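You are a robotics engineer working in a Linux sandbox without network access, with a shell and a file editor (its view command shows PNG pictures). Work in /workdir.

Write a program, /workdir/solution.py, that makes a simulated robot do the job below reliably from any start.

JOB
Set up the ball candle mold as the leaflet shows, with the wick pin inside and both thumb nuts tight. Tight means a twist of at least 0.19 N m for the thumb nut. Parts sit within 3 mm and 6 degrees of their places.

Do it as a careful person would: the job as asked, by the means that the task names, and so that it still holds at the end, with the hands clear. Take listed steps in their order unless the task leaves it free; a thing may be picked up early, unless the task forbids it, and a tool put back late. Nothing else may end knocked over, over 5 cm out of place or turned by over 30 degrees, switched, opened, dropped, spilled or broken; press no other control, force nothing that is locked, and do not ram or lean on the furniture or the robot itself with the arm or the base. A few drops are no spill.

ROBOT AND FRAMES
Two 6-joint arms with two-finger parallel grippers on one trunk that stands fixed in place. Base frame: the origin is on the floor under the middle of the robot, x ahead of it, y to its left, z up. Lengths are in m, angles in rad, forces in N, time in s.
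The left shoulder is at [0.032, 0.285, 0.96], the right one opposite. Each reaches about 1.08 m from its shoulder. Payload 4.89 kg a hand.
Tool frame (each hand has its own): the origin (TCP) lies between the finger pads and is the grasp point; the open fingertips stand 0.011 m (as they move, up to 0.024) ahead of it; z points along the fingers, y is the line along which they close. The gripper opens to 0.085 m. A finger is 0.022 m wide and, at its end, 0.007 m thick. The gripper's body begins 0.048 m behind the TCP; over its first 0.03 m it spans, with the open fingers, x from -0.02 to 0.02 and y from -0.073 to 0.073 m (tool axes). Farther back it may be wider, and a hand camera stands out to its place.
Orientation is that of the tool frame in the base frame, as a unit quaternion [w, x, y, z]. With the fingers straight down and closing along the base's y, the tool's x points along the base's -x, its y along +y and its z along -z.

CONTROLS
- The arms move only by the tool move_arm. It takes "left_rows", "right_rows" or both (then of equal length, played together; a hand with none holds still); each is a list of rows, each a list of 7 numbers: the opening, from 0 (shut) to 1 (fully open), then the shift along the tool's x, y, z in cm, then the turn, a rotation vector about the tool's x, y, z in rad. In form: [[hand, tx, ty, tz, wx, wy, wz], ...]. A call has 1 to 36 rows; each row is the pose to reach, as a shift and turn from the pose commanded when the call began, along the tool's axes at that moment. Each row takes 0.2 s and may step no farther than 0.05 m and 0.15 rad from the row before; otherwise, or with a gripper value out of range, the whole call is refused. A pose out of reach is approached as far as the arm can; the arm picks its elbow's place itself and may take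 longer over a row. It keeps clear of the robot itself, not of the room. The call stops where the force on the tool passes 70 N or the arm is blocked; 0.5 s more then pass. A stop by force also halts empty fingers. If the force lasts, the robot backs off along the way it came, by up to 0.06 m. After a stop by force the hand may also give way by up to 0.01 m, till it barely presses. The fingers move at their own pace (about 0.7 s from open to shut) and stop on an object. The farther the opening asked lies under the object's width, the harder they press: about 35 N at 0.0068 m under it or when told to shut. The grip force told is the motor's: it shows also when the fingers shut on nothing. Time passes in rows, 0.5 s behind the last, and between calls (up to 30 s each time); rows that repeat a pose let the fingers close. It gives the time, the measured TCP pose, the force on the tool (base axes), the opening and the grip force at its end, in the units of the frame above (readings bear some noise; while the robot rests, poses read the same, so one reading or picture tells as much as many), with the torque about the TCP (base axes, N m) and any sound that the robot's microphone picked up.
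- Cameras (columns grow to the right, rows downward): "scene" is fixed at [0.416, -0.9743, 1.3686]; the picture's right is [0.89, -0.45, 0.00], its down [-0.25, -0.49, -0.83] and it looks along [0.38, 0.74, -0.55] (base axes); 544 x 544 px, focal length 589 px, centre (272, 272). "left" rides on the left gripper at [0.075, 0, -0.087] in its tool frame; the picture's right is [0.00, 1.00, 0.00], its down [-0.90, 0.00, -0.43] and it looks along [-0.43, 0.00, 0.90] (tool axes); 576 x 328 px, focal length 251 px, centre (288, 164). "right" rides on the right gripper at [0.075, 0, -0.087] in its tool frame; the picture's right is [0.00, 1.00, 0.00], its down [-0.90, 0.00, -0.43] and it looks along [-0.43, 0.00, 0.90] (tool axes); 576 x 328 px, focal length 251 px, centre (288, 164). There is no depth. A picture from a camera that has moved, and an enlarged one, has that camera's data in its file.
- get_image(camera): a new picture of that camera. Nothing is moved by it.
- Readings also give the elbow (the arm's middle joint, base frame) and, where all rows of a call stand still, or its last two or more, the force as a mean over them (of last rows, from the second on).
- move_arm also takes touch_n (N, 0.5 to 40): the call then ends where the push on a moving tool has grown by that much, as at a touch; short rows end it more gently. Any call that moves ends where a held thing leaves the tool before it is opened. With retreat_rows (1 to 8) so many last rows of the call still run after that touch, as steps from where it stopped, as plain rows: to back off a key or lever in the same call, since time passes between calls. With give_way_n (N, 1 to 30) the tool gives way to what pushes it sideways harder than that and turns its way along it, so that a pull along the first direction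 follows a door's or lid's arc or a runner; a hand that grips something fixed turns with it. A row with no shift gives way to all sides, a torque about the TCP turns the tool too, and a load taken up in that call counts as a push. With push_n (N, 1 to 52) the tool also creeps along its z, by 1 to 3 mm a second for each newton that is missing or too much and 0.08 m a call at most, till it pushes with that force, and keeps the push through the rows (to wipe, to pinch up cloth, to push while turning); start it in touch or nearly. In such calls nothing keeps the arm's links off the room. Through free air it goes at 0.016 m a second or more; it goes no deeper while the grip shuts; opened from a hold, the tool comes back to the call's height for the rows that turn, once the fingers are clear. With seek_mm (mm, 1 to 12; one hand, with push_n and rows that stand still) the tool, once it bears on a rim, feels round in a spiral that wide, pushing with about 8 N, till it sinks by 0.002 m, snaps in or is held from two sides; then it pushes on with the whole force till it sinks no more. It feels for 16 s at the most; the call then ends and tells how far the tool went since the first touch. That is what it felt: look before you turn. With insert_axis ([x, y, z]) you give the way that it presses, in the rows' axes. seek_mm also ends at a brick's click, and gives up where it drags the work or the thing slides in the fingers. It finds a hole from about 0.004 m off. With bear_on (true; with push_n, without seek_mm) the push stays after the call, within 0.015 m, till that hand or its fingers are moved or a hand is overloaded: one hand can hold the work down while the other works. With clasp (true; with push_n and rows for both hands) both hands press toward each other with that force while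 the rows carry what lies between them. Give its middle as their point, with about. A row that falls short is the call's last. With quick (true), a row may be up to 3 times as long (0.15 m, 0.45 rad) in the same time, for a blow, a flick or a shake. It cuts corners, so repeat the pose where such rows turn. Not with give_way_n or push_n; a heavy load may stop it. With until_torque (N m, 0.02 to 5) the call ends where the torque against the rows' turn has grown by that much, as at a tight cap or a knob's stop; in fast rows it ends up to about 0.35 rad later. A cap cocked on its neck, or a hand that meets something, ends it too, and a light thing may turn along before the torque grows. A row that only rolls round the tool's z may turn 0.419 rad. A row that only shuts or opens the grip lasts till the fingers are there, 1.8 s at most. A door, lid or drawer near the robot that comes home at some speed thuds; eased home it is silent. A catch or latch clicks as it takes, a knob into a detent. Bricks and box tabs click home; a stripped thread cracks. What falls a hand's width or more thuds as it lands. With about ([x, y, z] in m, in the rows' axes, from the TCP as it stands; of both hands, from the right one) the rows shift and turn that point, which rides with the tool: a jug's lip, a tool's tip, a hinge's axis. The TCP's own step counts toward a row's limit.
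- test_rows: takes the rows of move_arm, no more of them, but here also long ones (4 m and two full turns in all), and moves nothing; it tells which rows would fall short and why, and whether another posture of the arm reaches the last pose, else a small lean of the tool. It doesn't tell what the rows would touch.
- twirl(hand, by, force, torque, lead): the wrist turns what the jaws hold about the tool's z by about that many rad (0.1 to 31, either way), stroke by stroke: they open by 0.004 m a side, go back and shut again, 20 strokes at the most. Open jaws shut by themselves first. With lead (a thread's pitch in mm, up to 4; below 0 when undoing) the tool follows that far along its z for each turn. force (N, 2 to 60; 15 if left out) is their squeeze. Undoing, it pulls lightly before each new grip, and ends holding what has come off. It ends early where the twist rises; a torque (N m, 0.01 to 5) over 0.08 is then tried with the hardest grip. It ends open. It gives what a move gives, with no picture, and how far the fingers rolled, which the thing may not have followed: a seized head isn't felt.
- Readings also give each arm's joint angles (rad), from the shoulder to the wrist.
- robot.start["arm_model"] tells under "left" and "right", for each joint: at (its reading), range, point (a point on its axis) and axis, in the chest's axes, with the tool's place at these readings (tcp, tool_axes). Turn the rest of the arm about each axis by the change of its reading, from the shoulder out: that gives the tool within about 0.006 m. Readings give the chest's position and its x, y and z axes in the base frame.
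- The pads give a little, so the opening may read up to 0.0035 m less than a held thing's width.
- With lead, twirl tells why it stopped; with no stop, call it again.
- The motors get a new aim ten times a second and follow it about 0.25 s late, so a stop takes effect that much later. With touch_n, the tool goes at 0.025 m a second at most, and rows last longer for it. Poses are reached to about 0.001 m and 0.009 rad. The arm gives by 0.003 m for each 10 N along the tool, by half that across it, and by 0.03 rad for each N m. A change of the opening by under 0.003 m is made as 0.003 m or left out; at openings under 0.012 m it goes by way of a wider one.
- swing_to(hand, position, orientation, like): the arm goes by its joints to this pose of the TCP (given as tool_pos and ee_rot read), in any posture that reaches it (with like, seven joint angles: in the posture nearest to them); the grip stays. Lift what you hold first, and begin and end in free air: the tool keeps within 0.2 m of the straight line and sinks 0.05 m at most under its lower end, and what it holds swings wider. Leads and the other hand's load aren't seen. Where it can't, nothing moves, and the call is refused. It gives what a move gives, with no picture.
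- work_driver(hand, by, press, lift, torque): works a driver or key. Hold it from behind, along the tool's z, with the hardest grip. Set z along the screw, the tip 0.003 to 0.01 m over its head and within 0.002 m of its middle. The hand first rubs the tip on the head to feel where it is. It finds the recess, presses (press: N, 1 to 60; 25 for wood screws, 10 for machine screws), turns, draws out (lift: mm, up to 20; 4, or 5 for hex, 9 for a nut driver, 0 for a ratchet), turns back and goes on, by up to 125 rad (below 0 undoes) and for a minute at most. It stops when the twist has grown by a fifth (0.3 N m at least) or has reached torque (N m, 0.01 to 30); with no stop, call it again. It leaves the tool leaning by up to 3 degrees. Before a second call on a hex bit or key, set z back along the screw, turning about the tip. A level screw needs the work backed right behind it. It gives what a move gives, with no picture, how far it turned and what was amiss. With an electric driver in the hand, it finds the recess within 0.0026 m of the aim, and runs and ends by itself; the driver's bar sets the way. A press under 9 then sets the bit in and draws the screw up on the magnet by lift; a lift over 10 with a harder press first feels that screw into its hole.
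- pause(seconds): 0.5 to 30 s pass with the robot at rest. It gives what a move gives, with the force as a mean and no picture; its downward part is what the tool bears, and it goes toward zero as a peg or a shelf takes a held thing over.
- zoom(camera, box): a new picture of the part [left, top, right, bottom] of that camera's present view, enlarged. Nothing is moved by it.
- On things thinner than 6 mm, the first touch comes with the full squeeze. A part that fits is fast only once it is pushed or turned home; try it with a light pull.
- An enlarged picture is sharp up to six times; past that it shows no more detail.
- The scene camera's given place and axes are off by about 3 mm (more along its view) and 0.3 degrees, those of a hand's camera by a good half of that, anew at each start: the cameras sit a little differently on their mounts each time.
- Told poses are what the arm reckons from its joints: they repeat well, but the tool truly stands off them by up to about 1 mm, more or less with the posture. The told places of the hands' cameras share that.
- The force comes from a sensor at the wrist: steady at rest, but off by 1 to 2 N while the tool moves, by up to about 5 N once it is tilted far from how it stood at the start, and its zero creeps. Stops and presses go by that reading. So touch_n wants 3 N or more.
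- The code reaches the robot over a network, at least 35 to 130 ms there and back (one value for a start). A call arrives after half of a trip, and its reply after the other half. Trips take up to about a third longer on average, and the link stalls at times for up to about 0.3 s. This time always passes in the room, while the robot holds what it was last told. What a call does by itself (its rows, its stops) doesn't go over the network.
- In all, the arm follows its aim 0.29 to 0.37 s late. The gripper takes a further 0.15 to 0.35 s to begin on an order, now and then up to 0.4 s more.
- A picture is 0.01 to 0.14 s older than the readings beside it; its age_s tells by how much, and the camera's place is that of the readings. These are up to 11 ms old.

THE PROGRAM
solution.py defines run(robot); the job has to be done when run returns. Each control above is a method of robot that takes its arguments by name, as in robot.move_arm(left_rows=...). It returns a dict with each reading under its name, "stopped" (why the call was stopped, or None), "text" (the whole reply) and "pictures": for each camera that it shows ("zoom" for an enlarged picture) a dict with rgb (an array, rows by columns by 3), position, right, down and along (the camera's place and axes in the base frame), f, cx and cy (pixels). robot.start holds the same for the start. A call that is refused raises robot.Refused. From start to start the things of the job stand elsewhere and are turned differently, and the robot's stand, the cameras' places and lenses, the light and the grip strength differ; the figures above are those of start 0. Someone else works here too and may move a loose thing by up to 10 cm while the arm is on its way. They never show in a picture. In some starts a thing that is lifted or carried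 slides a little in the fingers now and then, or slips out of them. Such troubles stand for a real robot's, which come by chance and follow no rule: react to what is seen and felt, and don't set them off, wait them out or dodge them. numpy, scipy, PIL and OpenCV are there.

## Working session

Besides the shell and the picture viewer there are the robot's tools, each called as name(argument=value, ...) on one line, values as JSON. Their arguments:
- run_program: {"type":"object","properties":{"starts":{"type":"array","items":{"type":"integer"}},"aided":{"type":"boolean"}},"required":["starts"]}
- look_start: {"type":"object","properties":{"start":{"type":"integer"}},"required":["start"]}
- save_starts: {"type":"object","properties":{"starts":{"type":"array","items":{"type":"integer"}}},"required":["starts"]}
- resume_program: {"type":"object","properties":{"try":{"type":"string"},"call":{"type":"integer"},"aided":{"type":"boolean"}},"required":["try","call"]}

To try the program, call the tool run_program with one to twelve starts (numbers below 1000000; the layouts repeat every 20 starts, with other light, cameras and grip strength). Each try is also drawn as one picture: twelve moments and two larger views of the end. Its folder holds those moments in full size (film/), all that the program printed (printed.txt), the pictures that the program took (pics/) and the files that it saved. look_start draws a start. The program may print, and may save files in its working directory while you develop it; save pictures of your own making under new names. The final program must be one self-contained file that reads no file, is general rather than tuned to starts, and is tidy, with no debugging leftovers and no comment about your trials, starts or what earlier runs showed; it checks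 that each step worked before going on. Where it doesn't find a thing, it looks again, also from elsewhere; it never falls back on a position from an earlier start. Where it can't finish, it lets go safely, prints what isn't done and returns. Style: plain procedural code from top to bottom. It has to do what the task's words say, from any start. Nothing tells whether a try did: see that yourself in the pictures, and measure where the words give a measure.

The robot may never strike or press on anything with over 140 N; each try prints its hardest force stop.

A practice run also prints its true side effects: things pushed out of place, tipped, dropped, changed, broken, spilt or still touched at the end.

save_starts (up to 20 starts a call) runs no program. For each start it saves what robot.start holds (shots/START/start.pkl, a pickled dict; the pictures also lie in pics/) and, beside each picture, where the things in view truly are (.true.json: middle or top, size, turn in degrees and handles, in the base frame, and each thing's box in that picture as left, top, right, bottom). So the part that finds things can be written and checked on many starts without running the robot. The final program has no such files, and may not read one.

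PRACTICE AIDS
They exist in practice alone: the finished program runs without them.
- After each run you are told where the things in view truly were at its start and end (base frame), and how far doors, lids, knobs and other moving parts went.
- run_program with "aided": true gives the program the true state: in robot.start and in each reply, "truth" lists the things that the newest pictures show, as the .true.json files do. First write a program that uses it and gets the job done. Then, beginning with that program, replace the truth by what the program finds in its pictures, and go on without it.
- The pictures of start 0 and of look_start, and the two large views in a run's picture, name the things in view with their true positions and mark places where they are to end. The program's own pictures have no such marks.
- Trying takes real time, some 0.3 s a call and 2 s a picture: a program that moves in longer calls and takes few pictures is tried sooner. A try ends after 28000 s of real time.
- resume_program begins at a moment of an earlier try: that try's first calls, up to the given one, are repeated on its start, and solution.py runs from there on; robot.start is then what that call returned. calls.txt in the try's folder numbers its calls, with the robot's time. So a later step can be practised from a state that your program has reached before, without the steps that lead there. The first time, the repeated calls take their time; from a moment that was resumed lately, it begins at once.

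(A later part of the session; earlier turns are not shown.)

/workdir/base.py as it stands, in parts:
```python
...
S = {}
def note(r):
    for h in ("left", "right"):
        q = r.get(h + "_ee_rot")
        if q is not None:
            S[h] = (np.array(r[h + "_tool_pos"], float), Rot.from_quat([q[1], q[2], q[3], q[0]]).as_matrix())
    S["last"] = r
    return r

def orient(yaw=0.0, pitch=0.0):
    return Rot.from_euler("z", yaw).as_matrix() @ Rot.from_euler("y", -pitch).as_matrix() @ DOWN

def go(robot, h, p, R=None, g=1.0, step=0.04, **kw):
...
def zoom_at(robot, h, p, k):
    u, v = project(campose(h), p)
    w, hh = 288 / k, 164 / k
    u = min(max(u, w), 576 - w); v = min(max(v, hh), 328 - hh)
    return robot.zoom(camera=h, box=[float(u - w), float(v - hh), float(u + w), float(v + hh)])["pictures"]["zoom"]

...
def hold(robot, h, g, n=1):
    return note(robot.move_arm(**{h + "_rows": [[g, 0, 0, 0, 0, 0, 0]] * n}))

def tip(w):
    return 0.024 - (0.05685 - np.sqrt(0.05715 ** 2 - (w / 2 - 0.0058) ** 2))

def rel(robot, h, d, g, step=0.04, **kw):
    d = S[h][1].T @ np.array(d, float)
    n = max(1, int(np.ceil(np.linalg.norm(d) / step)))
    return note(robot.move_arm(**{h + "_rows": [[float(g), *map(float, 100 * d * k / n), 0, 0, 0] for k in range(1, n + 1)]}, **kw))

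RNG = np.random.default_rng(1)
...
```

resume_program(try="007_start0", call=119, aided=true)

```text
start 0: the program ran to its end; ended at 330 s after 34 calls; force stops 0; side effects: mold nut b is still touched; picture: runs/008_start0/film.png
truly, at the start (base frame, m): mold stand middle [0.839, -0.018, 0.771], turned -83.0 degrees; lower mold half middle [0.77, 0.153, 0.757], turned -82.0 degrees; wick pin middle [0.874, -0.172, 0.799], turned -90.0 degrees; red gasket middle [0.866, -0.25, 0.755], turned 0.0 degrees; domed mold half middle [0.89, 0.155, 0.761], turned -91.0 degrees; yellow pouring cup middle [0.926, -0.172, 0.762], turned -90.0 degrees; thumb nut middle [0.833, -0.172, 0.758], turned -90.0 degrees; thumb nut middle [0.791, -0.171, 0.758], turned -90.0 degrees; wick bar middle [0.628, 0.314, 0.746], turned 0.0 degrees; wick bar middle [0.628, 0.361, 0.746], turned 0.0 degrees; wick bar middle [0.628, 0.408, 0.746], turned 0.0 degrees; wick bar middle [0.628, 0.455, 0.746], turned 0.0 degrees; parts board middle [0.866, -0.22, 0.748], turned -90.0 degrees
truly, at the end (base frame, m): mold stand middle [0.839, -0.018, 0.771], turned -83.0 degrees; lower mold half middle [0.839, -0.018, 0.771], turned -83.0 degrees; wick pin middle [0.84, -0.018, 0.811], turned -92.0 degrees; red gasket middle [0.839, -0.017, 0.79], turned 97.0 degrees; domed mold half middle [0.839, -0.018, 0.812], turned -83.0 degrees; yellow pouring cup middle [0.926, -0.172, 0.762], turned -90.0 degrees; thumb nut middle [0.833, -0.172, 0.758], turned -90.0 degrees; thumb nut middle [0.846, -0.072, 0.808], turned -113.0 degrees; parts board middle [0.866, -0.22, 0.748], turned -90.0 degrees; wick bar middle [0.628, 0.314, 0.746], turned 0.0 degrees;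 wick bar middle [0.628, 0.361, 0.746], turned 0.0 degrees; wick bar middle [0.628, 0.408, 0.746], turned 0.0 degrees; wick bar middle [0.628, 0.455, 0.746], turned 0.0 degrees; red wick stopper middle [0.683, 0.525, 0.746], turned -90.0 degrees; red wick stopper middle [0.733, 0.525, 0.746], turned -90.0 degrees
, [0.0, 0.0, 1.
  T mold stand [0.839, -0.018, 0.771] -83.0 0 [0.74, 0.802]
  T thumb nut [0.833, -0.172, 0.758] -90.0 0 [0.745, 0.771]
  T thumb nut [0.846, -0.072, 0.808] -116.0 0 [0.795, 0.821]
9 [0.21, -0.05, 0.27] [-0.3, -1.0, 0.0] 0.702 chest axes: [[1.0, 0.0, 0.0], [0.0, 1.0, 0.0], [0.0, 0.0, 1.
10 [0.14, 0.11, 0.24] [0.0, -1.1, 0.4] 0.742 chest axes: [[1.0, 0.0, 0.0], [0.0, 1.0, 0.0], [0.0, 0.0, 1.
11 [0.16, 0.12, 0.18] [0.5, -1.0, 0.0] 0.787 chest axes: [[1.0, 0.0, 0.0], [0.0, 1.0, 0.0], [0.0, 0.0, 1.
  T mold stand [0.839, -0.018, 0.771] -83.0 0 [0.74, 0.802]
  T thumb nut [0.833, -0.172, 0.758] -90.0 0 [0.745, 0.771]
  T thumb nut [0.846, -0.072, 0.808] -117.0 0 [0.795, 0.821]
12 [0.08, 0.06, 0.18] [1.0, -0.6, -0.6] 0.827 chest axes: [[1.0, 0.0, 0.0], [0.0, 1.0, 0.0], [0.0, 0.0, 1.
13 [0.08, 0.04, 0.12] [-0.3, -0.6, 0.9] 0.869 chest axes: [[1.0, 0.0, 0.0], [0.0, 1.0, 0.0], [0.0, 0.0, 1.
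  T mold stand [0.839, -0.018, 0.771] -83.0 0 [0.74, 0.802]
  T thumb nut [0.833, -0.172, 0.758] -90.0 0 [0.745, 0.771]
  T thumb nut [0.846, -0.072, 0.808] -117.0 0 [0.795, 0.821]
grip t 317.0 p [ 0.8454 -0.0725  0.8335] F [-0.1, -0.8, 0.9] M [0.04, 0.1, 0.02] w 0.0249 gf 35.2 stop None q [0.262, 1.045, 0.0, 0.777, 1.826, 1.574, 0.869]
0 [0.09, -0.09, -0.25] [0.5, -0.5, 0.2] 0.86 chest axes: [[1.0, 0.0, 0.0], [0.0, 1.0, 0.0], [0.0, 0.0, 1.
1 [0.08, -0.07, -0.24] [0.5, -0.5, 0.2] 0.841 chest axes: [[1.0, 0.0, 0.0], [0.0, 1.0, 0.0], [0.0, 0.0, 1.
2 [0.08, 0.0, -0.25] [-0.7, -0.7, 0.8] 0.822 chest axes: [[1.0, 0.0, 0.0], [0.0, 1.0, 0.0], [0.0, 0.0, 1.
3 [0.09, -0.06, -0.23] [-1.0, -0.8, 0.6] 0.801 chest axes: [[1.0, 0.0, 0.0], [0.0, 1.0, 0.0], [0.0, 0.0, 1.
4 [0.16, -0.11, -0.21] [-0.5, -0.9, -0.3] 0.782 chest axes: [[1.0, 0.0, 0.0], [0.0, 1.0, 0.0], [0.0, 0.0, 1.
5 [0.16, -0.06, -0.2] [0.2, -0.9, -0.2] 0.761 chest axes: [[1.0, 0.0, 0.0], [0.0, 1.0, 0.0], [0.0, 0.0, 1.
6 [0.1, -0.03, -0.15] [-0.2, -0.9, 0.0] 0.74 chest axes: [[1.0, 0.0, 0.0], [0.0, 1.0, 0.0], [0.0, 0.0, 1.
7 [0.12, 0.07, -0.22] [0.8, -0.7, -0.1] 0.719 chest axes: [[1.0, 0.0, 0.0], [0.0, 1.0, 0.0], [0.0, 0.0, 1.
8 [0.12, -0.02, -0.19] [0.6, -0.6, 0.1] 0.7 chest axes: [[1.0, 0.0, 0.0], [0.0, 1.0, 0.0], [0.0, 0.0, 1.
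9 [0.14, -0.07, -0.18] [-0.1, -0.5, 0.1] 0.677 chest axes: [[1.0, 0.0, 0.0], [0.0, 1.0, 0.0], [0.0, 0.0, 1.
  T mold stand [0.839, -0.018, 0.771] -83.0 0 [0.74, 0.802]
  T thumb nut [0.833, -0.172, 0.758] -90.0 0 [0.745, 0.771]
  T thumb nut [0.846, -0.072, 0.808] -113.0 0 [0.795, 0.821]
```

```bash
cd /workdir; cat $(ls -d runs/* | tail -1)/printed.txt | grep -v "0.833, -0.172"| head -24
```

```text
start t 293.4 p [ 0.8456 -0.0728  0.8367] F [0.6, -1.0, -0.6] M [0.16, 0.07, 0.01] w 0.0381 gf 0.1 stop None q [0.262, 1.042, 0.0, 0.777, 1.826, 1.578, 0.314]
grip t 295.7 p [ 0.8456 -0.0728  0.8336] F [-0.3, -0.7, -0.6] M [0.34, -0.01, 0.04] w 0.024 gf 35.0 stop None q [0.262, 1.045, 0.0, 0.78, 1.831, 1.578, 0.314]
0 [0.08, -0.02, 0.27] [0.3, -0.7, 0.0] 0.342 chest axes: [[1.0, 0.0, 0.0], [0.0, 1.0, 0.0], [0.0, 0.0, 1.
1 [0.06, 0.02, 0.4] [0.9, -0.8, 0.3] 0.382 chest axes: [[1.0, 0.0, 0.0], [0.0, 1.0, 0.0], [0.0, 0.0, 1.
2 [0.08, 0.04, 0.42] [1.3, -0.5, 0.2] 0.419 chest axes: [[1.0, 0.0, 0.0], [0.0, 1.0, 0.0], [0.0, 0.0, 1.
  T mold stand [0.839, -0.018, 0.771] -83.0 0 [0.74, 0.802]
  T thumb nut [0.846, -0.072, 0.808] -114.0 0 [0.795, 0.821]
3 [0.09, 0.1, 0.39] [-0.2, -0.8, 0.5] 0.461 chest axes: [[1.0, 0.0, 0.0], [0.0, 1.0, 0.0], [0.0, 0.0, 1.
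4 [0.04, 0.06, 0.37] [1.3, -0.3, -0.3] 0.501 chest axes: [[1.0, 0.0, 0.0], [0.0, 1.0, 0.0], [0.0, 0.0, 1.
5 [0.17, 0.01, 0.35] [-0.2, -1.0, 0.2] 0.541 chest axes: [[1.0, 0.0, 0.0], [0.0, 1.0, 0.0], [0.0, 0.0, 1.
  T mold stand [0.839, -0.018, 0.771] -83.0 0 [0.74, 0.802]
  T thumb nut [0.846, -0.072, 0.808] -115.0 0 [0.795, 0.821]
6 [0.12, 0.1, 0.32] [0.0, -1.0, 0.2] 0.583 chest axes: [[1.0, 0.0, 0.0], [0.0, 1.0, 0.0], [0.0, 0.0, 1.
7 [0.11, -0.02, 0.31] [0.8, -0.7, -0.2] 0.62 chest axes: [[1.0, 0.0, 0.0], [0.0, 1.0, 0.0], [0.0, 0.0, 1.
8 [0.12, 0.1, 0.26] [-0.1, -1.0, 0.8] 0.663 chest axes: [[1.0, 0.0, 0.0], [0.0, 1.0, 0.0], [0.0, 0.0, 1.
  T mold stand [0.839, -0.018, 0.771] -83.0 0 [0.74, 0.802]
  T thumb nut [0.846, -0.072, 0.808] -116.0 0 [0.795, 0.821]
9 [0.21, -0.05, 0.27] [-0.3, -1.0, 0.0] 0.702 chest axes: [[1.0, 0.0, 0.0], [0.0, 1.0, 0.0], [0.0, 0.0, 1.
10 [0.14, 0.11, 0.24] [0.0, -1.1, 0.4] 0.742 chest axes: [[1.0, 0.0, 0.0], [0.0, 1.0, 0.0], [0.0, 0.0, 1.
11 [0.16, 0.12, 0.18] [0.5, -1.0, 0.0] 0.787 chest axes: [[1.0, 0.0, 0.0], [0.0, 1.0, 0.0], [0.0, 0.0, 1.
  T mold stand [0.839, -0.018, 0.771] -83.0 0 [0.74, 0.802]
  T thumb nut [0.846, -0.072, 0.808] -117.0 0 [0.795, 0.821]
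12 [0.08, 0.06, 0.18] [1.0, -0.6, -0.6] 0.827 chest axes: [[1.0, 0.0, 0.0], [0.0, 1.0, 0.0], [0.0, 0.0, 1.
13 [0.08, 0.04, 0.12] [-0.3, -0.6, 0.9] 0.869 chest axes: [[1.0, 0.0, 0.0], [0.0, 1.0, 0.0], [0.0, 0.0, 1.
```

```bash
cd /workdir; cat base.py > solution.py; cat >> solution.py <<'E'

import pickle
TR={}
class Spy:
    def __init__(s,robot): s.r=robot; s.start=robot.start; s.n=0; s.log=[]; s.tag=""; s.see(robot.start,"start")
    def see(s,r,name):
        tr=r.get("truth") or []
        for nm in set(t["name"] for t in tr):
            L=[t for t in tr if t["name"]==nm]
            if nm=="thumb nut" and len(L)<2 and nm in TR:
                o=max(TR[nm],key=lambda t:np.linalg.norm(np.subtract(t["centre"],L[0]["centre"])) if 1 else 0); L=L+[o]
            TR[nm]=L
        s.log.append(dict(n=s.n,name=name,tag=s.tag,truth=tr,r={k:v for k,v in r.items() if k not in("truth","text","arm_model","pictures")},pics=r.get("pictures") if name!="start" else None))
    def __getattr__(s,name):
        def f(**kw):
            r=getattr(s.r,name)(**kw); s.n+=1; s.see(r,name)
            for l in r["text"].split("\n"):
                if "sound" in l or "left the" in l or "leaves" in l or "slip" in l: print("   !!",s.n,l[:150])
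            return r
        return f
def T(name,k=0):
    L=sorted(TR[name],key=lambda t:(t["centre"][2]>0.78,t["centre"][0])); t=L[k]
    return np.array([*t["centre"][:2],t["foot_top_z"][0]]), np.radians(t["yaw"]), t["tilt"]
def show(tag,h):
    r=S["last"]; print(tag,r["t"],np.round(S[h][0],4),r[h+"_contact_force"],r[h+"_opening"],r[h+"_gripper_force"],(r["stopped"] or "")[:70])
def settle(robot, h, p, R, g, tol=0.0005):
    go(robot, h, p, R, g)
    for k in range(6):
        e = p - S[h][0]
        w = Rot.from_matrix(R @ S[h][1].T).as_rotvec()
        if np.linalg.norm(e[:2]) < tol + 0.00005 * k and abs(e[2]) < 0.001 and np.linalg.norm(w) < 0.009:
            return
        Rk = Rot.from_rotvec(0.5 * w + np.append(RNG.uniform(-0.003, 0.003, 2), 0)).as_matrix() @ S[h][1]
        go(robot, h, S[h][0] + 0.7 * e, Rk, g)
    if np.linalg.norm(e)>0.002: print("unsettled",e)
def pic(robot,h,tag,p=None,k=1):
    robot.tag=tag
    if k==1: robot.get_image(camera=h)
    else: zoom_at(robot,h,p,k)
    robot.tag=""
def ax(a): return a%np.pi
def stand_view(robot,h,tag):
    c,a,_=T("mold stand")
    yaw=-0.35 if h=="left" else 0.35
    p=c+[-0.045*np.cos(yaw),-0.045*np.sin(yaw),0.165]
    go(robot,h,p,orient(yaw,0.1),1.0)
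    pic(robot,h,tag,c+[0,0,0.03],1.7)
def do(robot,h,name,yawf,pitch,off,ztip,w,wo,lift,dz,target,pre,zoomk,hz):
    for attempt in range(3):
        for look in range(3):
            c,a,tilt=T(name)
            if tilt>10: print(name,"tipped",c,tilt); return False
            R=orient(yawf(a),pitch)
            p=c+R@np.zeros(3)+[off*np.cos(a),off*np.sin(a),ztip]-R[:,2]*tip(w)
            go(robot,h,np.array([*S[h][0][:2],max(S[h][0][2],0.9)]),None,wo/0.085)
            go(robot,h,[*p[:2],0.9],R,wo/0.085)
            go(robot,h,p+[0,0,0.06],R,wo/0.085)
            pic(robot,h,"hover "+name,c+[0,0,hz],zoomk)
            if np.linalg.norm(T(name)[0]-c)<0.002: break
            print("MOVED",name,c,T(name))
        settle(robot,h,p+[0,0,0.03],R,wo/0.085)
        rel(robot,h,[0,0,-0.03],wo/0.085,step=0.005,touch_n=6)
        if np.linalg.norm(T(name)[0]-c)>0.002: print("MOVED late",name,c,T(name)); continue
        hold(robot,h,0); show("grip "+name,h)
        G=S[h]
        rel(robot,h,[0,0,lift],0,step=0.02); show(" lifted",h)
        p1,a1=target(a)
        Z=Rot.from_euler("z",a1-a).as_matrix()
        p=p1+Z@(G[0]-c); R=Z@G[1]
        go(robot,h,[*p[:2],G[0][2]+lift],R,0,step=0.02); show(" carried",h)
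        pic(robot,h,"carry "+name)
        c2,a2,tl=T(name)
        Z2=S[h][1]@G[1].T
        print("   inhand err",np.round((c2-(S[h][0]+Z2@(c-G[0])))*1000,1),round(np.degrees((a2-a1+np.pi)%(2*np.pi)-np.pi)),tl)
        if S["last"][h+"_opening"]<w-0.003 or np.linalg.norm(c2-(S[h][0]+Z2@(c-G[0])))>0.02:
            print("LOST",name,T(name)); pic(robot,h,"lost "+name); continue
        p1b,_=target(a)
        if np.linalg.norm(p1b-p1)>0.002: print("STAND MOVED",p1,p1b)
        p=p+p1b-p1
        settle(robot,h,p+[0,0,pre],R,0)
        pic(robot,h,"pre "+name,p1+[0,0,pre+hz],zoomk*0.8 if zoomk>2 else 1)
        c2,a2,tl=T(name,-1)
        e=c2-(p1b+[0,0,pre])
        print("   pre err",np.round(e*1000,1),round(np.degrees((a2-a1+np.pi)%(2*np.pi)-np.pi)),tl)
        if 0.0012<np.linalg.norm(e[:2])<0.02: settle(robot,h,S[h][0]-[*e[:2],0],R,0)
        rel(robot,h,[0,0,-pre-dz],0,step=0.0015,touch_n=4); show(" placed %.1f"%((S[h][0]-p)[2]*1000),h)
        if name=="thumb nut":
            note(robot.move_arm(right_rows=[[0,0,0,0,0,0,0.2*k] for k in range(1,12)],push_n=4))
            rel(robot,h,[0,0,0.003],0,step=0.001,touch_n=5); note(robot.pause(seconds=0.5)); show(" pull",h)
        hold(robot,h,wo/0.085); rel(robot,h,[0,0,0.905-S[h][0][2]],wo/0.085)
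        print("   final",T(name,-1),T("mold stand"))
        return True
def run(robot):
    robot=Spy(robot)
    try: job(robot)
    finally: pickle.dump(robot.log,open("log.pkl","wb"))
def job(robot):
    note(robot.start)
    for h in ("left","right"): S["f"+h]=robot.start["pictures"][h]["f"]
    rad=np.radians
    PL,PR=[0.62,0.25,1.0],[0.62,-0.25,1.0]
    go(robot,"left",PL,orient()); go(robot,"right",[0.79,-0.13,0.94],orient())
    pic(robot,"right","survey")
    h="right"
    stand_view(robot,h,"stand0")
    c,a,_=T("mold stand"); a=ax(a); u=np.array([np.cos(a),np.sin(a),0])
    post=c+0.055*u; radial=post[:2]-[0.06,-0.42]
    if np.linalg.norm(radial)>0.903:
        d=(np.linalg.norm(radial)-0.90)/0.87
        R=orient(0.4,0.35); p=post+[0,0,0.028]-R[:,2]*tip(0.016)
        go(robot,h,p+[0,0,0.07],R,0.45); go(robot,h,p,R,0.45,step=0.01,touch_n=8); hold(robot,h,0); show("post",h)
        rel(robot,h,[-d,0,0],0,step=0.004,touch_n=20); hold(robot,h,0.45); rel(robot,h,[0,0,0.08],0.45)
        print("pulled",d,c,np.degrees(a),T("mold stand")[0],np.degrees(ax(T("mold stand")[1])))
    go(robot,"right",PR,orient())
    h="left"
    go(robot,h,[0.79,0.13,0.94],orient()); pic(robot,h,"survey")
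    stand_view(robot,h,"stand0")
    def mid(z,turn=True):
        def f(a):
            c,s,_=T("mold stand")
            return np.array([*c[:2],z]), (a+((s-a+np.pi/2)%np.pi-np.pi/2) if turn else a)
        return f
    if not do(robot,h,"lower mold half",lambda a:ax(a)-rad(135),0.26,0,0.023,0.078,0.085,0.07,0.003,mid(0.754),0.024,1.3,0.03): return
    go(robot,h,[0.78,0.2,0.95],orient(),1.0); go(robot,h,PL,orient())
    h="right"
    go(robot,h,[0.78,-0.13,0.94],orient(),1.0); stand_view(robot,h,"stand1")
    if not do(robot,h,"wick pin",lambda a:0.15,0.26,0,0.055,0.003,0.025,0.065,0.003,mid(0.757,False),0.012,1.5,0.04): return
    stand_view(robot,h,"stand2")
    def gas(a):
        c,s,_=T("mold stand"); return np.array([*c[:2],0.788]),ax(s)
    if not do(robot,h,"red gasket",lambda a:a,0.1,-0.054,-0.0025,0.02,0.035,0.12,-0.003,gas,0.02,1.2,0.0): return
    go(robot,h,[0.76,-0.15,0.95],orient(),1.0); go(robot,h,PR,orient())
    h="left"
    go(robot,h,[0.78,0.13,0.94],orient(),1.0); stand_view(robot,h,"stand3")
    if not do(robot,h,"domed mold half",lambda a:-0.35+0.5*(ax(a)-ax(T("mold stand")[1])),0.26,0,0.032,0.024,0.04,0.135,0.003,mid(0.791),0.017,1.5,0.01): return
    go(robot,h,[0.78,0.2,0.95],orient(),1.0); go(robot,h,PL,orient())
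    h="right"
    go(robot,h,[0.78,-0.13,0.94],orient(),1.0)
    for side in (-1,1):
        stand_view(robot,h,"stand4")
        def stud(a):
            c,s,_=T("mold stand"); s=ax(s); return np.array([c[0]+side*0.055*np.cos(s),c[1]+side*0.055*np.sin(s),0.802]),a
        if not do(robot,h,"thumb nut",lambda a:0.0,0.0,0,0.0155,0.025,0.04,0.125 if side>0 else 0.07,0.004,stud,0.005,3.5,0.015): return
    stand_view(robot,h,"stand5")
    if not do(robot,h,"yellow pouring cup",lambda a:0.2,0.26,0,0.021,0.047,0.062,0.128,0.003,mid(0.825,False),0.014,2.5,0.025): return
    stand_view(robot,h,"stand6")
E
cp solution.py exp2.py
```

```text
(no output)
```

run_program(starts=[11,1], aided=true)

```text
start 11: the program ran to its end; ended at 177 s after 138 calls; force stops 0; side effects: mold nut a is still touched; picture: runs/009_start11/film.png
truly, at the start (base frame, m): mold stand middle [0.89, -0.037, 0.771], turned -121.0 degrees; lower mold half middle [0.767, 0.144, 0.757], turned -93.0 degrees; wick pin middle [0.884, -0.174, 0.799], turned -87.0 degrees; red gasket middle [0.88, -0.253, 0.755], turned 3.0 degrees; domed mold half middle [0.922, 0.142, 0.761], turned -86.0 degrees; yellow pouring cup middle [0.936, -0.172, 0.762], turned -87.0 degrees; thumb nut middle [0.843, -0.176, 0.758], turned -87.0 degrees; thumb nut middle [0.801, -0.178, 0.758], turned -87.0 degrees; wick bar middle [0.628, 0.314, 0.746], turned 0.0 degrees; wick bar middle [0.628, 0.361, 0.746], turned 0.0 degrees; wick bar middle [0.628, 0.408, 0.746], turned 0.0 degrees; wick bar middle [0.628, 0.455, 0.746], turned 0.0 degrees; leaflet middle [0.847, -0.534, 0.873], turned -91.0 degrees; parts board middle [0.878, -0.223, 0.748], turned -87.0 degrees; red wick stopper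 middle [0.683, 0.525, 0.746], turned -90.0 degrees; red wick stopper middle [0.733, 0.525, 0.746], turned -90.0 degrees
truly, at the end (base frame, m): mold stand middle [0.847, -0.041, 0.771], turned -97.0 degrees; lower mold half middle [0.848, -0.04, 0.771], turned -97.0 degrees; wick pin middle [0.847, -0.04, 0.811], turned -92.0 degrees; red gasket middle [0.847, -0.04, 0.79], turned 83.0 degrees; domed mold half middle [0.847, -0.04, 0.812], turned -97.0 degrees; yellow pouring cup middle [0.936, -0.172, 0.762], turned -87.0 degrees; thumb nut middle [0.84, -0.095, 0.828], turned -87.0 degrees; thumb nut middle [0.925, -0.099, 0.751], turned -96.0 degrees; parts board middle [0.878, -0.223, 0.748], turned -87.0 degrees; wick bar middle [0.628, 0.314, 0.746], turned 0.0 degrees; wick bar middle [0.628, 0.361, 0.746], turned 0.0 degrees; wick bar middle [0.628, 0.408, 0.746], turned 0.0 degrees; wick bar middle [0.628, 0.455, 0.746], turned 0.0 degrees; leaflet middle [0.847, -0.534, 0.873], turned -91.0 degrees
.0032 36.8 stopped in row 10 (right hand): the force on the tool changed by as mu
   final (array([ 0.847, -0.04 ,  0.757]), np.float64(-1.6057029118347832), 0) (array([ 0.847, -0.041,  0.74 ]), np.float64(-1.6929693744344996), 0)
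grip red gasket 88.3 [ 0.8238 -0.256   0.7753] [0.3, 0.6, 0.1] 0.02 42.9 
 lifted 90.1 [ 0.8239 -0.256   0.8949] [0.3, 0.2, -0.6] 0.02 43.0 
 carried 93.0 [ 0.8408 -0.0965  0.8951] [0.0, 1.0, -1.2] 0.02 42.8 
   inhand err [0.4 0.7 0.2] -1 0
   pre err [0. 1. 0.] -1 0
 placed 2.7 98.2 [ 0.8405 -0.0967  0.812 ] [-0.1, 0.9, 0.0] 0.02 43.0 
   final (array([ 0.847, -0.04 ,  0.788]), np.float64(1.4486232791552935), 0) (array([ 0.847, -0.041,  0.74 ]), np.float64(-1.6929693744344996), 0)
grip domed mold half 118.2 [0.9161 0.1439 0.7954] [1.9, 0.3, 0.9] 0.0223 43.1 
 lifted 120.2 [0.9158 0.144  0.9294] [1.6, 0.4, -0.7] 0.0223 42.2 
 carried 122.9 [ 0.8407 -0.0378  0.9302] [1.4, 0.1, -0.9] 0.0223 42.9 
   inhand err [-0.2 -0.2  0.2] 3 0
   pre err [0. 0. 0.] 3 0
 placed 10.9 130.5 [ 0.8414 -0.0385  0.8573] [2.2, 0.1, 0.2] 0.0223 42.9 stopped in row 8 (left hand): the force on the tool changed by as much
   final (array([ 0.849, -0.04 ,  0.791]), np.float64(-1.6580627893946132), 5) (array([ 0.847, -0.041,  0.74 ]), np.float64(-1.6929693744344996), 0)
grip thumb nut 152.3 [ 0.8009 -0.1779  0.7845] [0.0, -0.2, 0.3] 0.0253 43.0 
 lifted 153.8 [ 0.8011 -0.178   0.8546] [0.2, 0.3, -1.0] 0.0253 43.0 
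   !! 114 stopped in row 3 (right hand): the held thing left the tool; the commanded pose is now the measured one
 carried 154.9 [ 0.8233 -0.1321  0.8535] [0.0, -0.1, -0.2] 0.0 34.3 stopped in row 3 (right hand): the held thing left the tool; the comma
   inhand err [-16.3 -30.7 -69. ] 31 0
LOST thumb nut (array([ 0.807, -0.163,  0.745]), np.float64(-0.9773843811168246), 0)
grip thumb nut 162.5 [ 0.8073 -0.1631  0.7847] [0.3, 0.5, 0.4] 0.0248 42.8 
 lifted 164.0 [ 0.8071 -0.1633  0.8538] [0.6, 0.2, -1.0] 0.0248 42.7 
 carried 165.7 [ 0.84   -0.0956  0.8554] [0.3, 0.1, -0.9] 0.0244 42.7 
   inhand err [  3.4 -80.7 -70.7] -31 0
LOST thumb nut (array([ 0.843, -0.176,  0.745]), np.float64(-1.5184364492350666), 0)
grip thumb nut 174.1 [ 0.8425 -0.1763  0.7842] [0.2, 0.1, 0.5] 0.0248 43.3 
 lifted 175.5 [ 0.8424 -0.1763  0.854 ] [0.3, 0.6, -1.1] 0.0248 43.1 
 carried 177.2 [ 0.8394 -0.0959  0.8544] [-0.2, 0.3, -0.6] 0.0248 43.0 
   inhand err [ 85.1  -3.4 -80.2] -9 71
LOST thumb nut (array([ 0.925, -0.099,  0.735]), np.float64(-1.6755160819145565), 71)

start 1: the program ran to its end; ended at 169 s after 129 calls; force stops 0; side effects: mold nut a is still touched; picture: runs/009_start1/film.png
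truly, at the start (base frame, m): mold stand middle [0.813, -0.027, 0.771], turned -77.0 degrees; lower mold half middle [0.765, 0.142, 0.757], turned -89.0 degrees; wick pin middle [0.865, -0.154, 0.799], turned -89.0 degrees; red gasket middle [0.858, -0.232, 0.755], turned 1.0 degrees; domed mold half middle [0.919, 0.146, 0.761], turned -75.0 degrees; yellow pouring cup middle [0.917, -0.153, 0.762], turned -89.0 degrees; thumb nut middle [0.824, -0.154, 0.758], turned -89.0 degrees; thumb nut middle [0.782, -0.154, 0.758], turned -89.0 degrees; wick bar middle [0.628, 0.314, 0.746], turned 0.0 degrees; wick bar middle [0.628, 0.361, 0.746], turned 0.0 degrees; wick bar middle [0.628, 0.408, 0.746], turned 0.0 degrees; leaflet middle [0.841, -0.515, 0.873], turned -90.0 degrees; wick bar middle [0.628, 0.455, 0.746], turned 0.0 degrees; parts board middle [0.857, -0.202, 0.748], turned -89.0 degrees
truly, at the end (base frame, m): mold stand middle [0.813, -0.027, 0.771], turned -77.0 degrees; lower mold half middle [0.813, -0.026, 0.771], turned -76.0 degrees; wick pin middle [0.813, -0.026, 0.812], turned -90.0 degrees; red gasket middle [0.813, -0.026, 0.79], turned 103.0 degrees; domed mold half middle [0.813, -0.027, 0.812], turned -77.0 degrees; yellow pouring cup middle [0.917, -0.153, 0.762], turned -89.0 degrees; thumb nut middle [0.825, -0.08, 0.828], turned -89.0 degrees; thumb nut middle [0.85, -0.068, 0.765], turned 25.0 degrees; parts board middle [0.857, -0.202, 0.748], turned -89.0 degrees; leaflet middle [0.841, -0.515, 0.873], turned -90.0 degrees
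on the tool changed by as mu
   final (array([ 0.813, -0.027,  0.757]), np.float64(-1.5882496193148399), 0) (array([ 0.813, -0.027,  0.74 ]), np.float64(-1.3439035240356338), 0)
grip red gasket 74.3 [ 0.8014 -0.2334  0.7752] [0.8, -0.2, -0.6] 0.02 24.9 
   !! 58 stopped in row 5 (right hand): the held thing left the tool; the commanded pose is now the measured one
 lifted 75.8 [ 0.8014 -0.233   0.8564] [0.9, -0.3, -0.6] 0.0 19.8 stopped in row 5 (right hand): the held thing left the tool; the comma
 carried 79.3 [ 0.8259 -0.0816  0.8954] [0.3, 0.3, -0.8] 0.0 19.9 
   inhand err [  41.2 -206.4 -120. ] -102 0
LOST red gasket (array([ 0.854, -0.233,  0.754]), np.float64(0.017453292519943295), 0)
grip red gasket 91.0 [ 0.7982 -0.2343  0.7757] [0.3, 0.6, 0.1] 0.02 25.0 
 lifted 93.0 [ 0.7981 -0.2333  0.895 ] [0.6, 0.5, -0.6] 0.02 25.2 
 carried 96.5 [ 0.826  -0.0811  0.8957] [0.5, 0.3, -0.7] 0.02 25.0 
   inhand err [-0.1 -0.2  0. ] 0 0
   pre err [0. 0. 0.] 0 0
 placed 3.3 104.7 [ 0.8256 -0.0812  0.813 ] [0.3, 0.3, 0.2] 0.02 24.8 
   final (array([ 0.813, -0.027,  0.788]), np.float64(1.7976891295541595), 0) (array([ 0.813, -0.027,  0.74 ]), np.float64(-1.3439035240356338), 0)
grip domed mold half 125.3 [0.9133 0.1477 0.795 ] [-0.3, 0.6, 0.0] 0.0235 24.8 
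 lifted 127.4 [0.9129 0.1478 0.9297] [-0.5, 0.3, -1.5] 0.0235 25.1 
 carried 130.3 [ 0.8078 -0.0255  0.93  ] [-1.2, 1.0, -2.2] 0.0235 24.8 
   inhand err [-0.5 -0.6 -0. ] 0 0
   pre err [ 0. -1.  0.] -1 0
 placed 0.5 136.3 [ 0.8081 -0.0252  0.8465] [-0.2, 0.7, -0.6] 0.0235 25.1 stopped in row 14 (left hand): the force on the tool changed by as muc
   final (array([ 0.813, -0.028,  0.791]), np.float64(-1.3439035240356338), 0) (array([ 0.813, -0.027,  0.74 ]), np.float64(-1.3439035240356338), 0)
grip thumb nut 154.2 [ 0.7826 -0.1539  0.7844] [-0.1, 0.8, -0.2] 0.0251 24.2 
 lifted 155.8 [ 0.7824 -0.154   0.8549] [0.5, 0.4, -1.5] 0.0251 24.9 
 carried 157.5 [ 0.8256 -0.0801  0.8542] [-0.1, 0.5, -0.9] 0.0251 24.6 
   inhand err [ -1.  -73.8 -69.8] 0 0
LOST thumb nut (array([ 0.824, -0.154,  0.745]), np.float64(-1.5533430342749532), 0)
grip thumb nut 165.6 [ 0.8241 -0.154   0.7841] [0.8, -0.2, 0.2] 0.0248 25.0 
 lifted 167.2 [ 0.8239 -0.1541  0.8541] [0.3, 0.6, -1.1] 0.0248 25.0 
 carried 168.7 [ 0.8259 -0.0805  0.8543] [0.0, 0.6, -0.8] 0.0248 24.6 
   inhand err [ 24.2  12.5 -70.2] 114 70
LOST thumb nut (array([ 0.85 , -0.068,  0.745]), np.float64(0.4363323129985824), 70)
thumb nut tipped [ 0.85  -0.068  0.745] 70
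```

```bash
cd /workdir; for d in $(ls -d runs/* | tail -2); do ls $d; cat $d/printed.txt | cut -c1-190| sed 's/np.float64//g;s/array//g'; done
```

```text
calls.txt
film
film.png
log.pkl
pics
printed.txt
solution.py
grip lower mold half 23.8 [0.7628 0.1449 0.7767] [-0.5, 0.6, 2.0] 0.0775 24.5 
 lifted 25.3 [0.7624 0.1448 0.846 ] [-0.1, 1.1, -2.0] 0.0775 24.5 
 carried 27.8 [ 0.8102 -0.0249  0.8459] [-0.5, 1.4, -1.2] 0.0775 25.0 
   inhand err [-0.9  0.4 -0.2] 0 0
   pre err [0. 0. 0.] 1 0
 placed 0.4 33.4 [ 0.8107 -0.0247  0.7911] [-0.2, 1.4, 0.4] 0.0775 24.8 stopped in row 18 (left hand): the force on the tool changed by as muc
   final (([ 0.813, -0.027,  0.754]), (-1.3264502315156905), 0) (([ 0.813, -0.027,  0.74 ]), (-1.3439035240356338), 0)
grip wick pin 52.0 [ 0.8585 -0.1548  0.8228] [0.7, 0.1, -0.5] 0.0032 19.7 
 lifted 53.6 [ 0.8582 -0.1549  0.8882] [0.8, 0.3, -1.1] 0.0032 19.7 
 carried 55.7 [ 0.8067 -0.0277  0.8877] [0.7, 0.2, -0.2] 0.0032 19.9 
   inhand err [-0.2 -0.1  0.1] -1 0
   pre err [0. 0. 0.] -1 0
 placed 0.4 60.9 [ 0.8064 -0.0275  0.8352] [0.8, 0.5, 0.2] 0.0032 19.8 stopped in row 10 (right hand): the force on the tool changed by as mu
   final (([ 0.813, -0.027,  0.757]), (-1.5882496193148399), 0) (([ 0.813, -0.027,  0.74 ]), (-1.3439035240356338), 0)
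grip red gasket 74.3 [ 0.8014 -0.2334  0.7752] [0.8, -0.2, -0.6] 0.02 24.9 
   !! 58 stopped in row 5 (right hand): the held thing left the tool; the commanded pose is now the measured one
 lifted 75.8 [ 0.8014 -0.233   0.8564] [0.9, -0.3, -0.6] 0.0 19.8 stopped in row 5 (right hand): the held thing left the tool; the comma
 carried 79.3 [ 0.8259 -0.0816  0.8954] [0.3, 0.3, -0.8] 0.0 19.9 
   inhand err [  41.2 -206.4 -120. ] -102 0
LOST red gasket (([ 0.854, -0.233,  0.754]), (0.017453292519943295), 0)
grip red gasket 91.0 [ 0.7982 -0.2343  0.7757] [0.3, 0.6, 0.1] 0.02 25.0 
 lifted 93.0 [ 0.7981 -0.2333  0.895 ] [0.6, 0.5, -0.6] 0.02 25.2 
 carried 96.5 [ 0.826  -0.0811  0.8957] [0.5, 0.3, -0.7] 0.02 25.0 
   inhand err [-0.1 -0.2  0. ] 0 0
   pre err [0. 0. 0.] 0 0
 placed 3.3 104.7 [ 0.8256 -0.0812  0.813 ] [0.3, 0.3, 0.2] 0.02 24.8 
   final (([ 0.813, -0.027,  0.788]), (1.7976891295541595), 0) (([ 0.813, -0.027,  0.74 ]), (-1.3439035240356338), 0)
grip domed mold half 125.3 [0.9133 0.1477 0.795 ] [-0.3, 0.6, 0.0] 0.0235 24.8 
 lifted 127.4 [0.9129 0.1478 0.9297] [-0.5, 0.3, -1.5] 0.0235 25.1 
 carried 130.3 [ 0.8078 -0.0255  0.93  ] [-1.2, 1.0, -2.2] 0.0235 24.8 
   inhand err [-0.5 -0.6 -0. ] 0 0
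   pre err [ 0. -1.  0.] -1 0
 placed 0.5 136.3 [ 0.8081 -0.0252  0.8465] [-0.2, 0.7, -0.6] 0.0235 25.1 stopped in row 14 (left hand): the force on the tool changed by as muc
   final (([ 0.813, -0.028,  0.791]), (-1.3439035240356338), 0) (([ 0.813, -0.027,  0.74 ]), (-1.3439035240356338), 0)
grip thumb nut 154.2 [ 0.7826 -0.1539  0.7844] [-0.1, 0.8, -0.2] 0.0251 24.2 
 lifted 155.8 [ 0.7824 -0.154   0.8549] [0.5, 0.4, -1.5] 0.0251 24.9 
 carried 157.5 [ 0.8256 -0.0801  0.8542] [-0.1, 0.5, -0.9] 0.0251 24.6 
   inhand err [ -1.  -73.8 -69.8] 0 0
LOST thumb nut (([ 0.824, -0.154,  0.745]), (-1.5533430342749532), 0)
grip thumb nut 165.6 [ 0.8241 -0.154   0.7841] [0.8, -0.2, 0.2] 0.0248 25.0 
 lifted 167.2 [ 0.8239 -0.1541  0.8541] [0.3, 0.6, -1.1] 0.0248 25.0 
 carried 168.7 [ 0.8259 -0.0805  0.8543] [0.0, 0.6, -0.8] 0.0248 24.6 
   inhand err [ 24.2  12.5 -70.2] 114 70
LOST thumb nut (([ 0.85 , -0.068,  0.745]), (0.4363323129985824), 70)
thumb nut tipped [ 0.85  -0.068  0.745] 70
calls.txt
film
film.png
log.pkl
pics
printed.txt
solution.py
post 13.1 [0.9111 0.0065 0.7911] [0.9, -1.1, -0.6] 0.0161 43.3 
pulled 0.06905497399471228 [ 0.89  -0.037  0.74 ] 58.99999999999999 [ 0.847 -0.041  0.74 ] 83.0
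grip lower mold half 36.4 [0.7649 0.147  0.7763] [1.4, 0.4, 0.2] 0.0775 43.3 
 lifted 37.8 [0.7651 0.1467 0.8462] [1.6, 0.3, -0.8] 0.0775 43.1 
 carried 40.7 [ 0.8455 -0.0381  0.8449] [0.8, 0.3, -0.5] 0.0775 42.7 
   inhand err [-0.3  0.2 -0.6] 0 0
   pre err [ 0.  1. -1.] 0 0
 placed 0.5 46.9 [ 0.8457 -0.038   0.7908] [1.7, -0.2, 0.1] 0.0775 43.0 stopped in row 18 (left hand): the force on the tool changed by as muc
   final (([ 0.848, -0.041,  0.754]), (-1.6929693744344996), 0) (([ 0.847, -0.041,  0.74 ]), (-1.6929693744344996), 0)
grip wick pin 67.0 [ 0.878  -0.175   0.8234] [0.6, 0.8, -0.3] 0.0032 36.8 
 lifted 68.4 [ 0.8777 -0.1747  0.8884] [0.7, 0.8, -0.8] 0.0032 37.7 
 carried 70.5 [ 0.8409 -0.0421  0.8877] [0.7, 0.6, -1.2] 0.0032 36.8 
   inhand err [-0.4  1.4 -0.3] -4 1
   pre err [0. 1. 0.] -4 0
 placed 0.6 74.6 [ 0.8414 -0.0421  0.836 ] [0.4, 0.9, -0.5] 0.0032 36.8 stopped in row 10 (right hand): the force on the tool changed by as mu
   final (([ 0.847, -0.04 ,  0.757]), (-1.6057029118347832), 0) (([ 0.847, -0.041,  0.74 ]), (-1.6929693744344996), 0)
grip red gasket 88.3 [ 0.8238 -0.256   0.7753] [0.3, 0.6, 0.1] 0.02 42.9 
 lifted 90.1 [ 0.8239 -0.256   0.8949] [0.3, 0.2, -0.6] 0.02 43.0 
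 carried 93.0 [ 0.8408 -0.0965  0.8951] [0.0, 1.0, -1.2] 0.02 42.8 
   inhand err [0.4 0.7 0.2] -1 0
   pre err [0. 1. 0.] -1 0
 placed 2.7 98.2 [ 0.8405 -0.0967  0.812 ] [-0.1, 0.9, 0.0] 0.02 43.0 
   final (([ 0.847, -0.04 ,  0.788]), (1.4486232791552935), 0) (([ 0.847, -0.041,  0.74 ]), (-1.6929693744344996), 0)
grip domed mold half 118.2 [0.9161 0.1439 0.7954] [1.9, 0.3, 0.9] 0.0223 43.1 
 lifted 120.2 [0.9158 0.144  0.9294] [1.6, 0.4, -0.7] 0.0223 42.2 
 carried 122.9 [ 0.8407 -0.0378  0.9302] [1.4, 0.1, -0.9] 0.0223 42.9 
   inhand err [-0.2 -0.2  0.2] 3 0
   pre err [0. 0. 0.] 3 0
 placed 10.9 130.5 [ 0.8414 -0.0385  0.8573] [2.2, 0.1, 0.2] 0.0223 42.9 stopped in row 8 (left hand): the force on the tool changed by as much
   final (([ 0.849, -0.04 ,  0.791]), (-1.6580627893946132), 5) (([ 0.847, -0.041,  0.74 ]), (-1.6929693744344996), 0)
grip thumb nut 152.3 [ 0.8009 -0.1779  0.7845] [0.0, -0.2, 0.3] 0.0253 43.0 
 lifted 153.8 [ 0.8011 -0.178   0.8546] [0.2, 0.3, -1.0] 0.0253 43.0 
   !! 114 stopped in row 3 (right hand): the held thing left the tool; the commanded pose is now the measured one
 carried 154.9 [ 0.8233 -0.1321  0.8535] [0.0, -0.1, -0.2] 0.0 34.3 stopped in row 3 (right hand): the held thing left the tool; the comma
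   inhand err [-16.3 -30.7 -69. ] 31 0
LOST thumb nut (([ 0.807, -0.163,  0.745]), (-0.9773843811168246), 0)
grip thumb nut 162.5 [ 0.8073 -0.1631  0.7847] [0.3, 0.5, 0.4] 0.0248 42.8 
 lifted 164.0 [ 0.8071 -0.1633  0.8538] [0.6, 0.2, -1.0] 0.0248 42.7 
 carried 165.7 [ 0.84   -0.0956  0.8554] [0.3, 0.1, -0.9] 0.0244 42.7 
   inhand err [  3.4 -80.7 -70.7] -31 0
LOST thumb nut (([ 0.843, -0.176,  0.745]), (-1.5184364492350666), 0)
grip thumb nut 174.1 [ 0.8425 -0.1763  0.7842] [0.2, 0.1, 0.5] 0.0248 43.3 
 lifted 175.5 [ 0.8424 -0.1763  0.854 ] [0.3, 0.6, -1.1] 0.0248 43.1 
 carried 177.2 [ 0.8394 -0.0959  0.8544] [-0.2, 0.3, -0.6] 0.0248 43.0 
   inhand err [ 85.1  -3.4 -80.2] -9 71
LOST thumb nut (([ 0.925, -0.099,  0.735]), (-1.6755160819145565), 71)
```

```bash
cd /workdir; python3 - <<'E'
s=open('exp2.py').read()
s=s.replace("import pickle\n","""import pickle
_f=open("out.txt","w")
def print(*a): _f.write(" ".join(str(x) for x in a).replace("np.float64","").replace("array","")+"\\n"); _f.flush()
""")
s=s.replace("""        c2,a2,tl=T(name)
        Z2""","""        c2,a2,tl=T(name,None)
        Z2""").replace("c2,a2,tl=T(name,-1)","c2,a2,tl=T(name,None)").replace('T(name,-1)','T(name,None)')
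s=s.replace("""    L=sorted(TR[name],key=lambda t:(t["centre"][2]>0.78,t["centre"][0])); t=L[k]
""","""    if k is None: t=min(TR[name],key=lambda t:np.linalg.norm(np.subtract(t["centre"],S["right"][0])))
    else: t=sorted(TR[name],key=lambda t:(t["centre"][2]>0.79,t["tilt"]>10,t["centre"][0]))[k]
""")
s=s.replace("""if S["last"][h+"_opening"]<w-0.003 or np.linalg.norm(c2-(S[h][0]+Z2@(c-G[0])))>0.02:""","""if S["last"][h+"_opening"]<w*0.5:""")
s=s.replace("""print("LOST",name,T(name)); pic(robot,h,"lost "+name); continue""","""print("LOST",name,TR[name]); pic(robot,h,"lost "+name); continue""")
open('solution.py','w').write(s); open('exp2.py','w').write(s)
E
```

```text
(no output)
```

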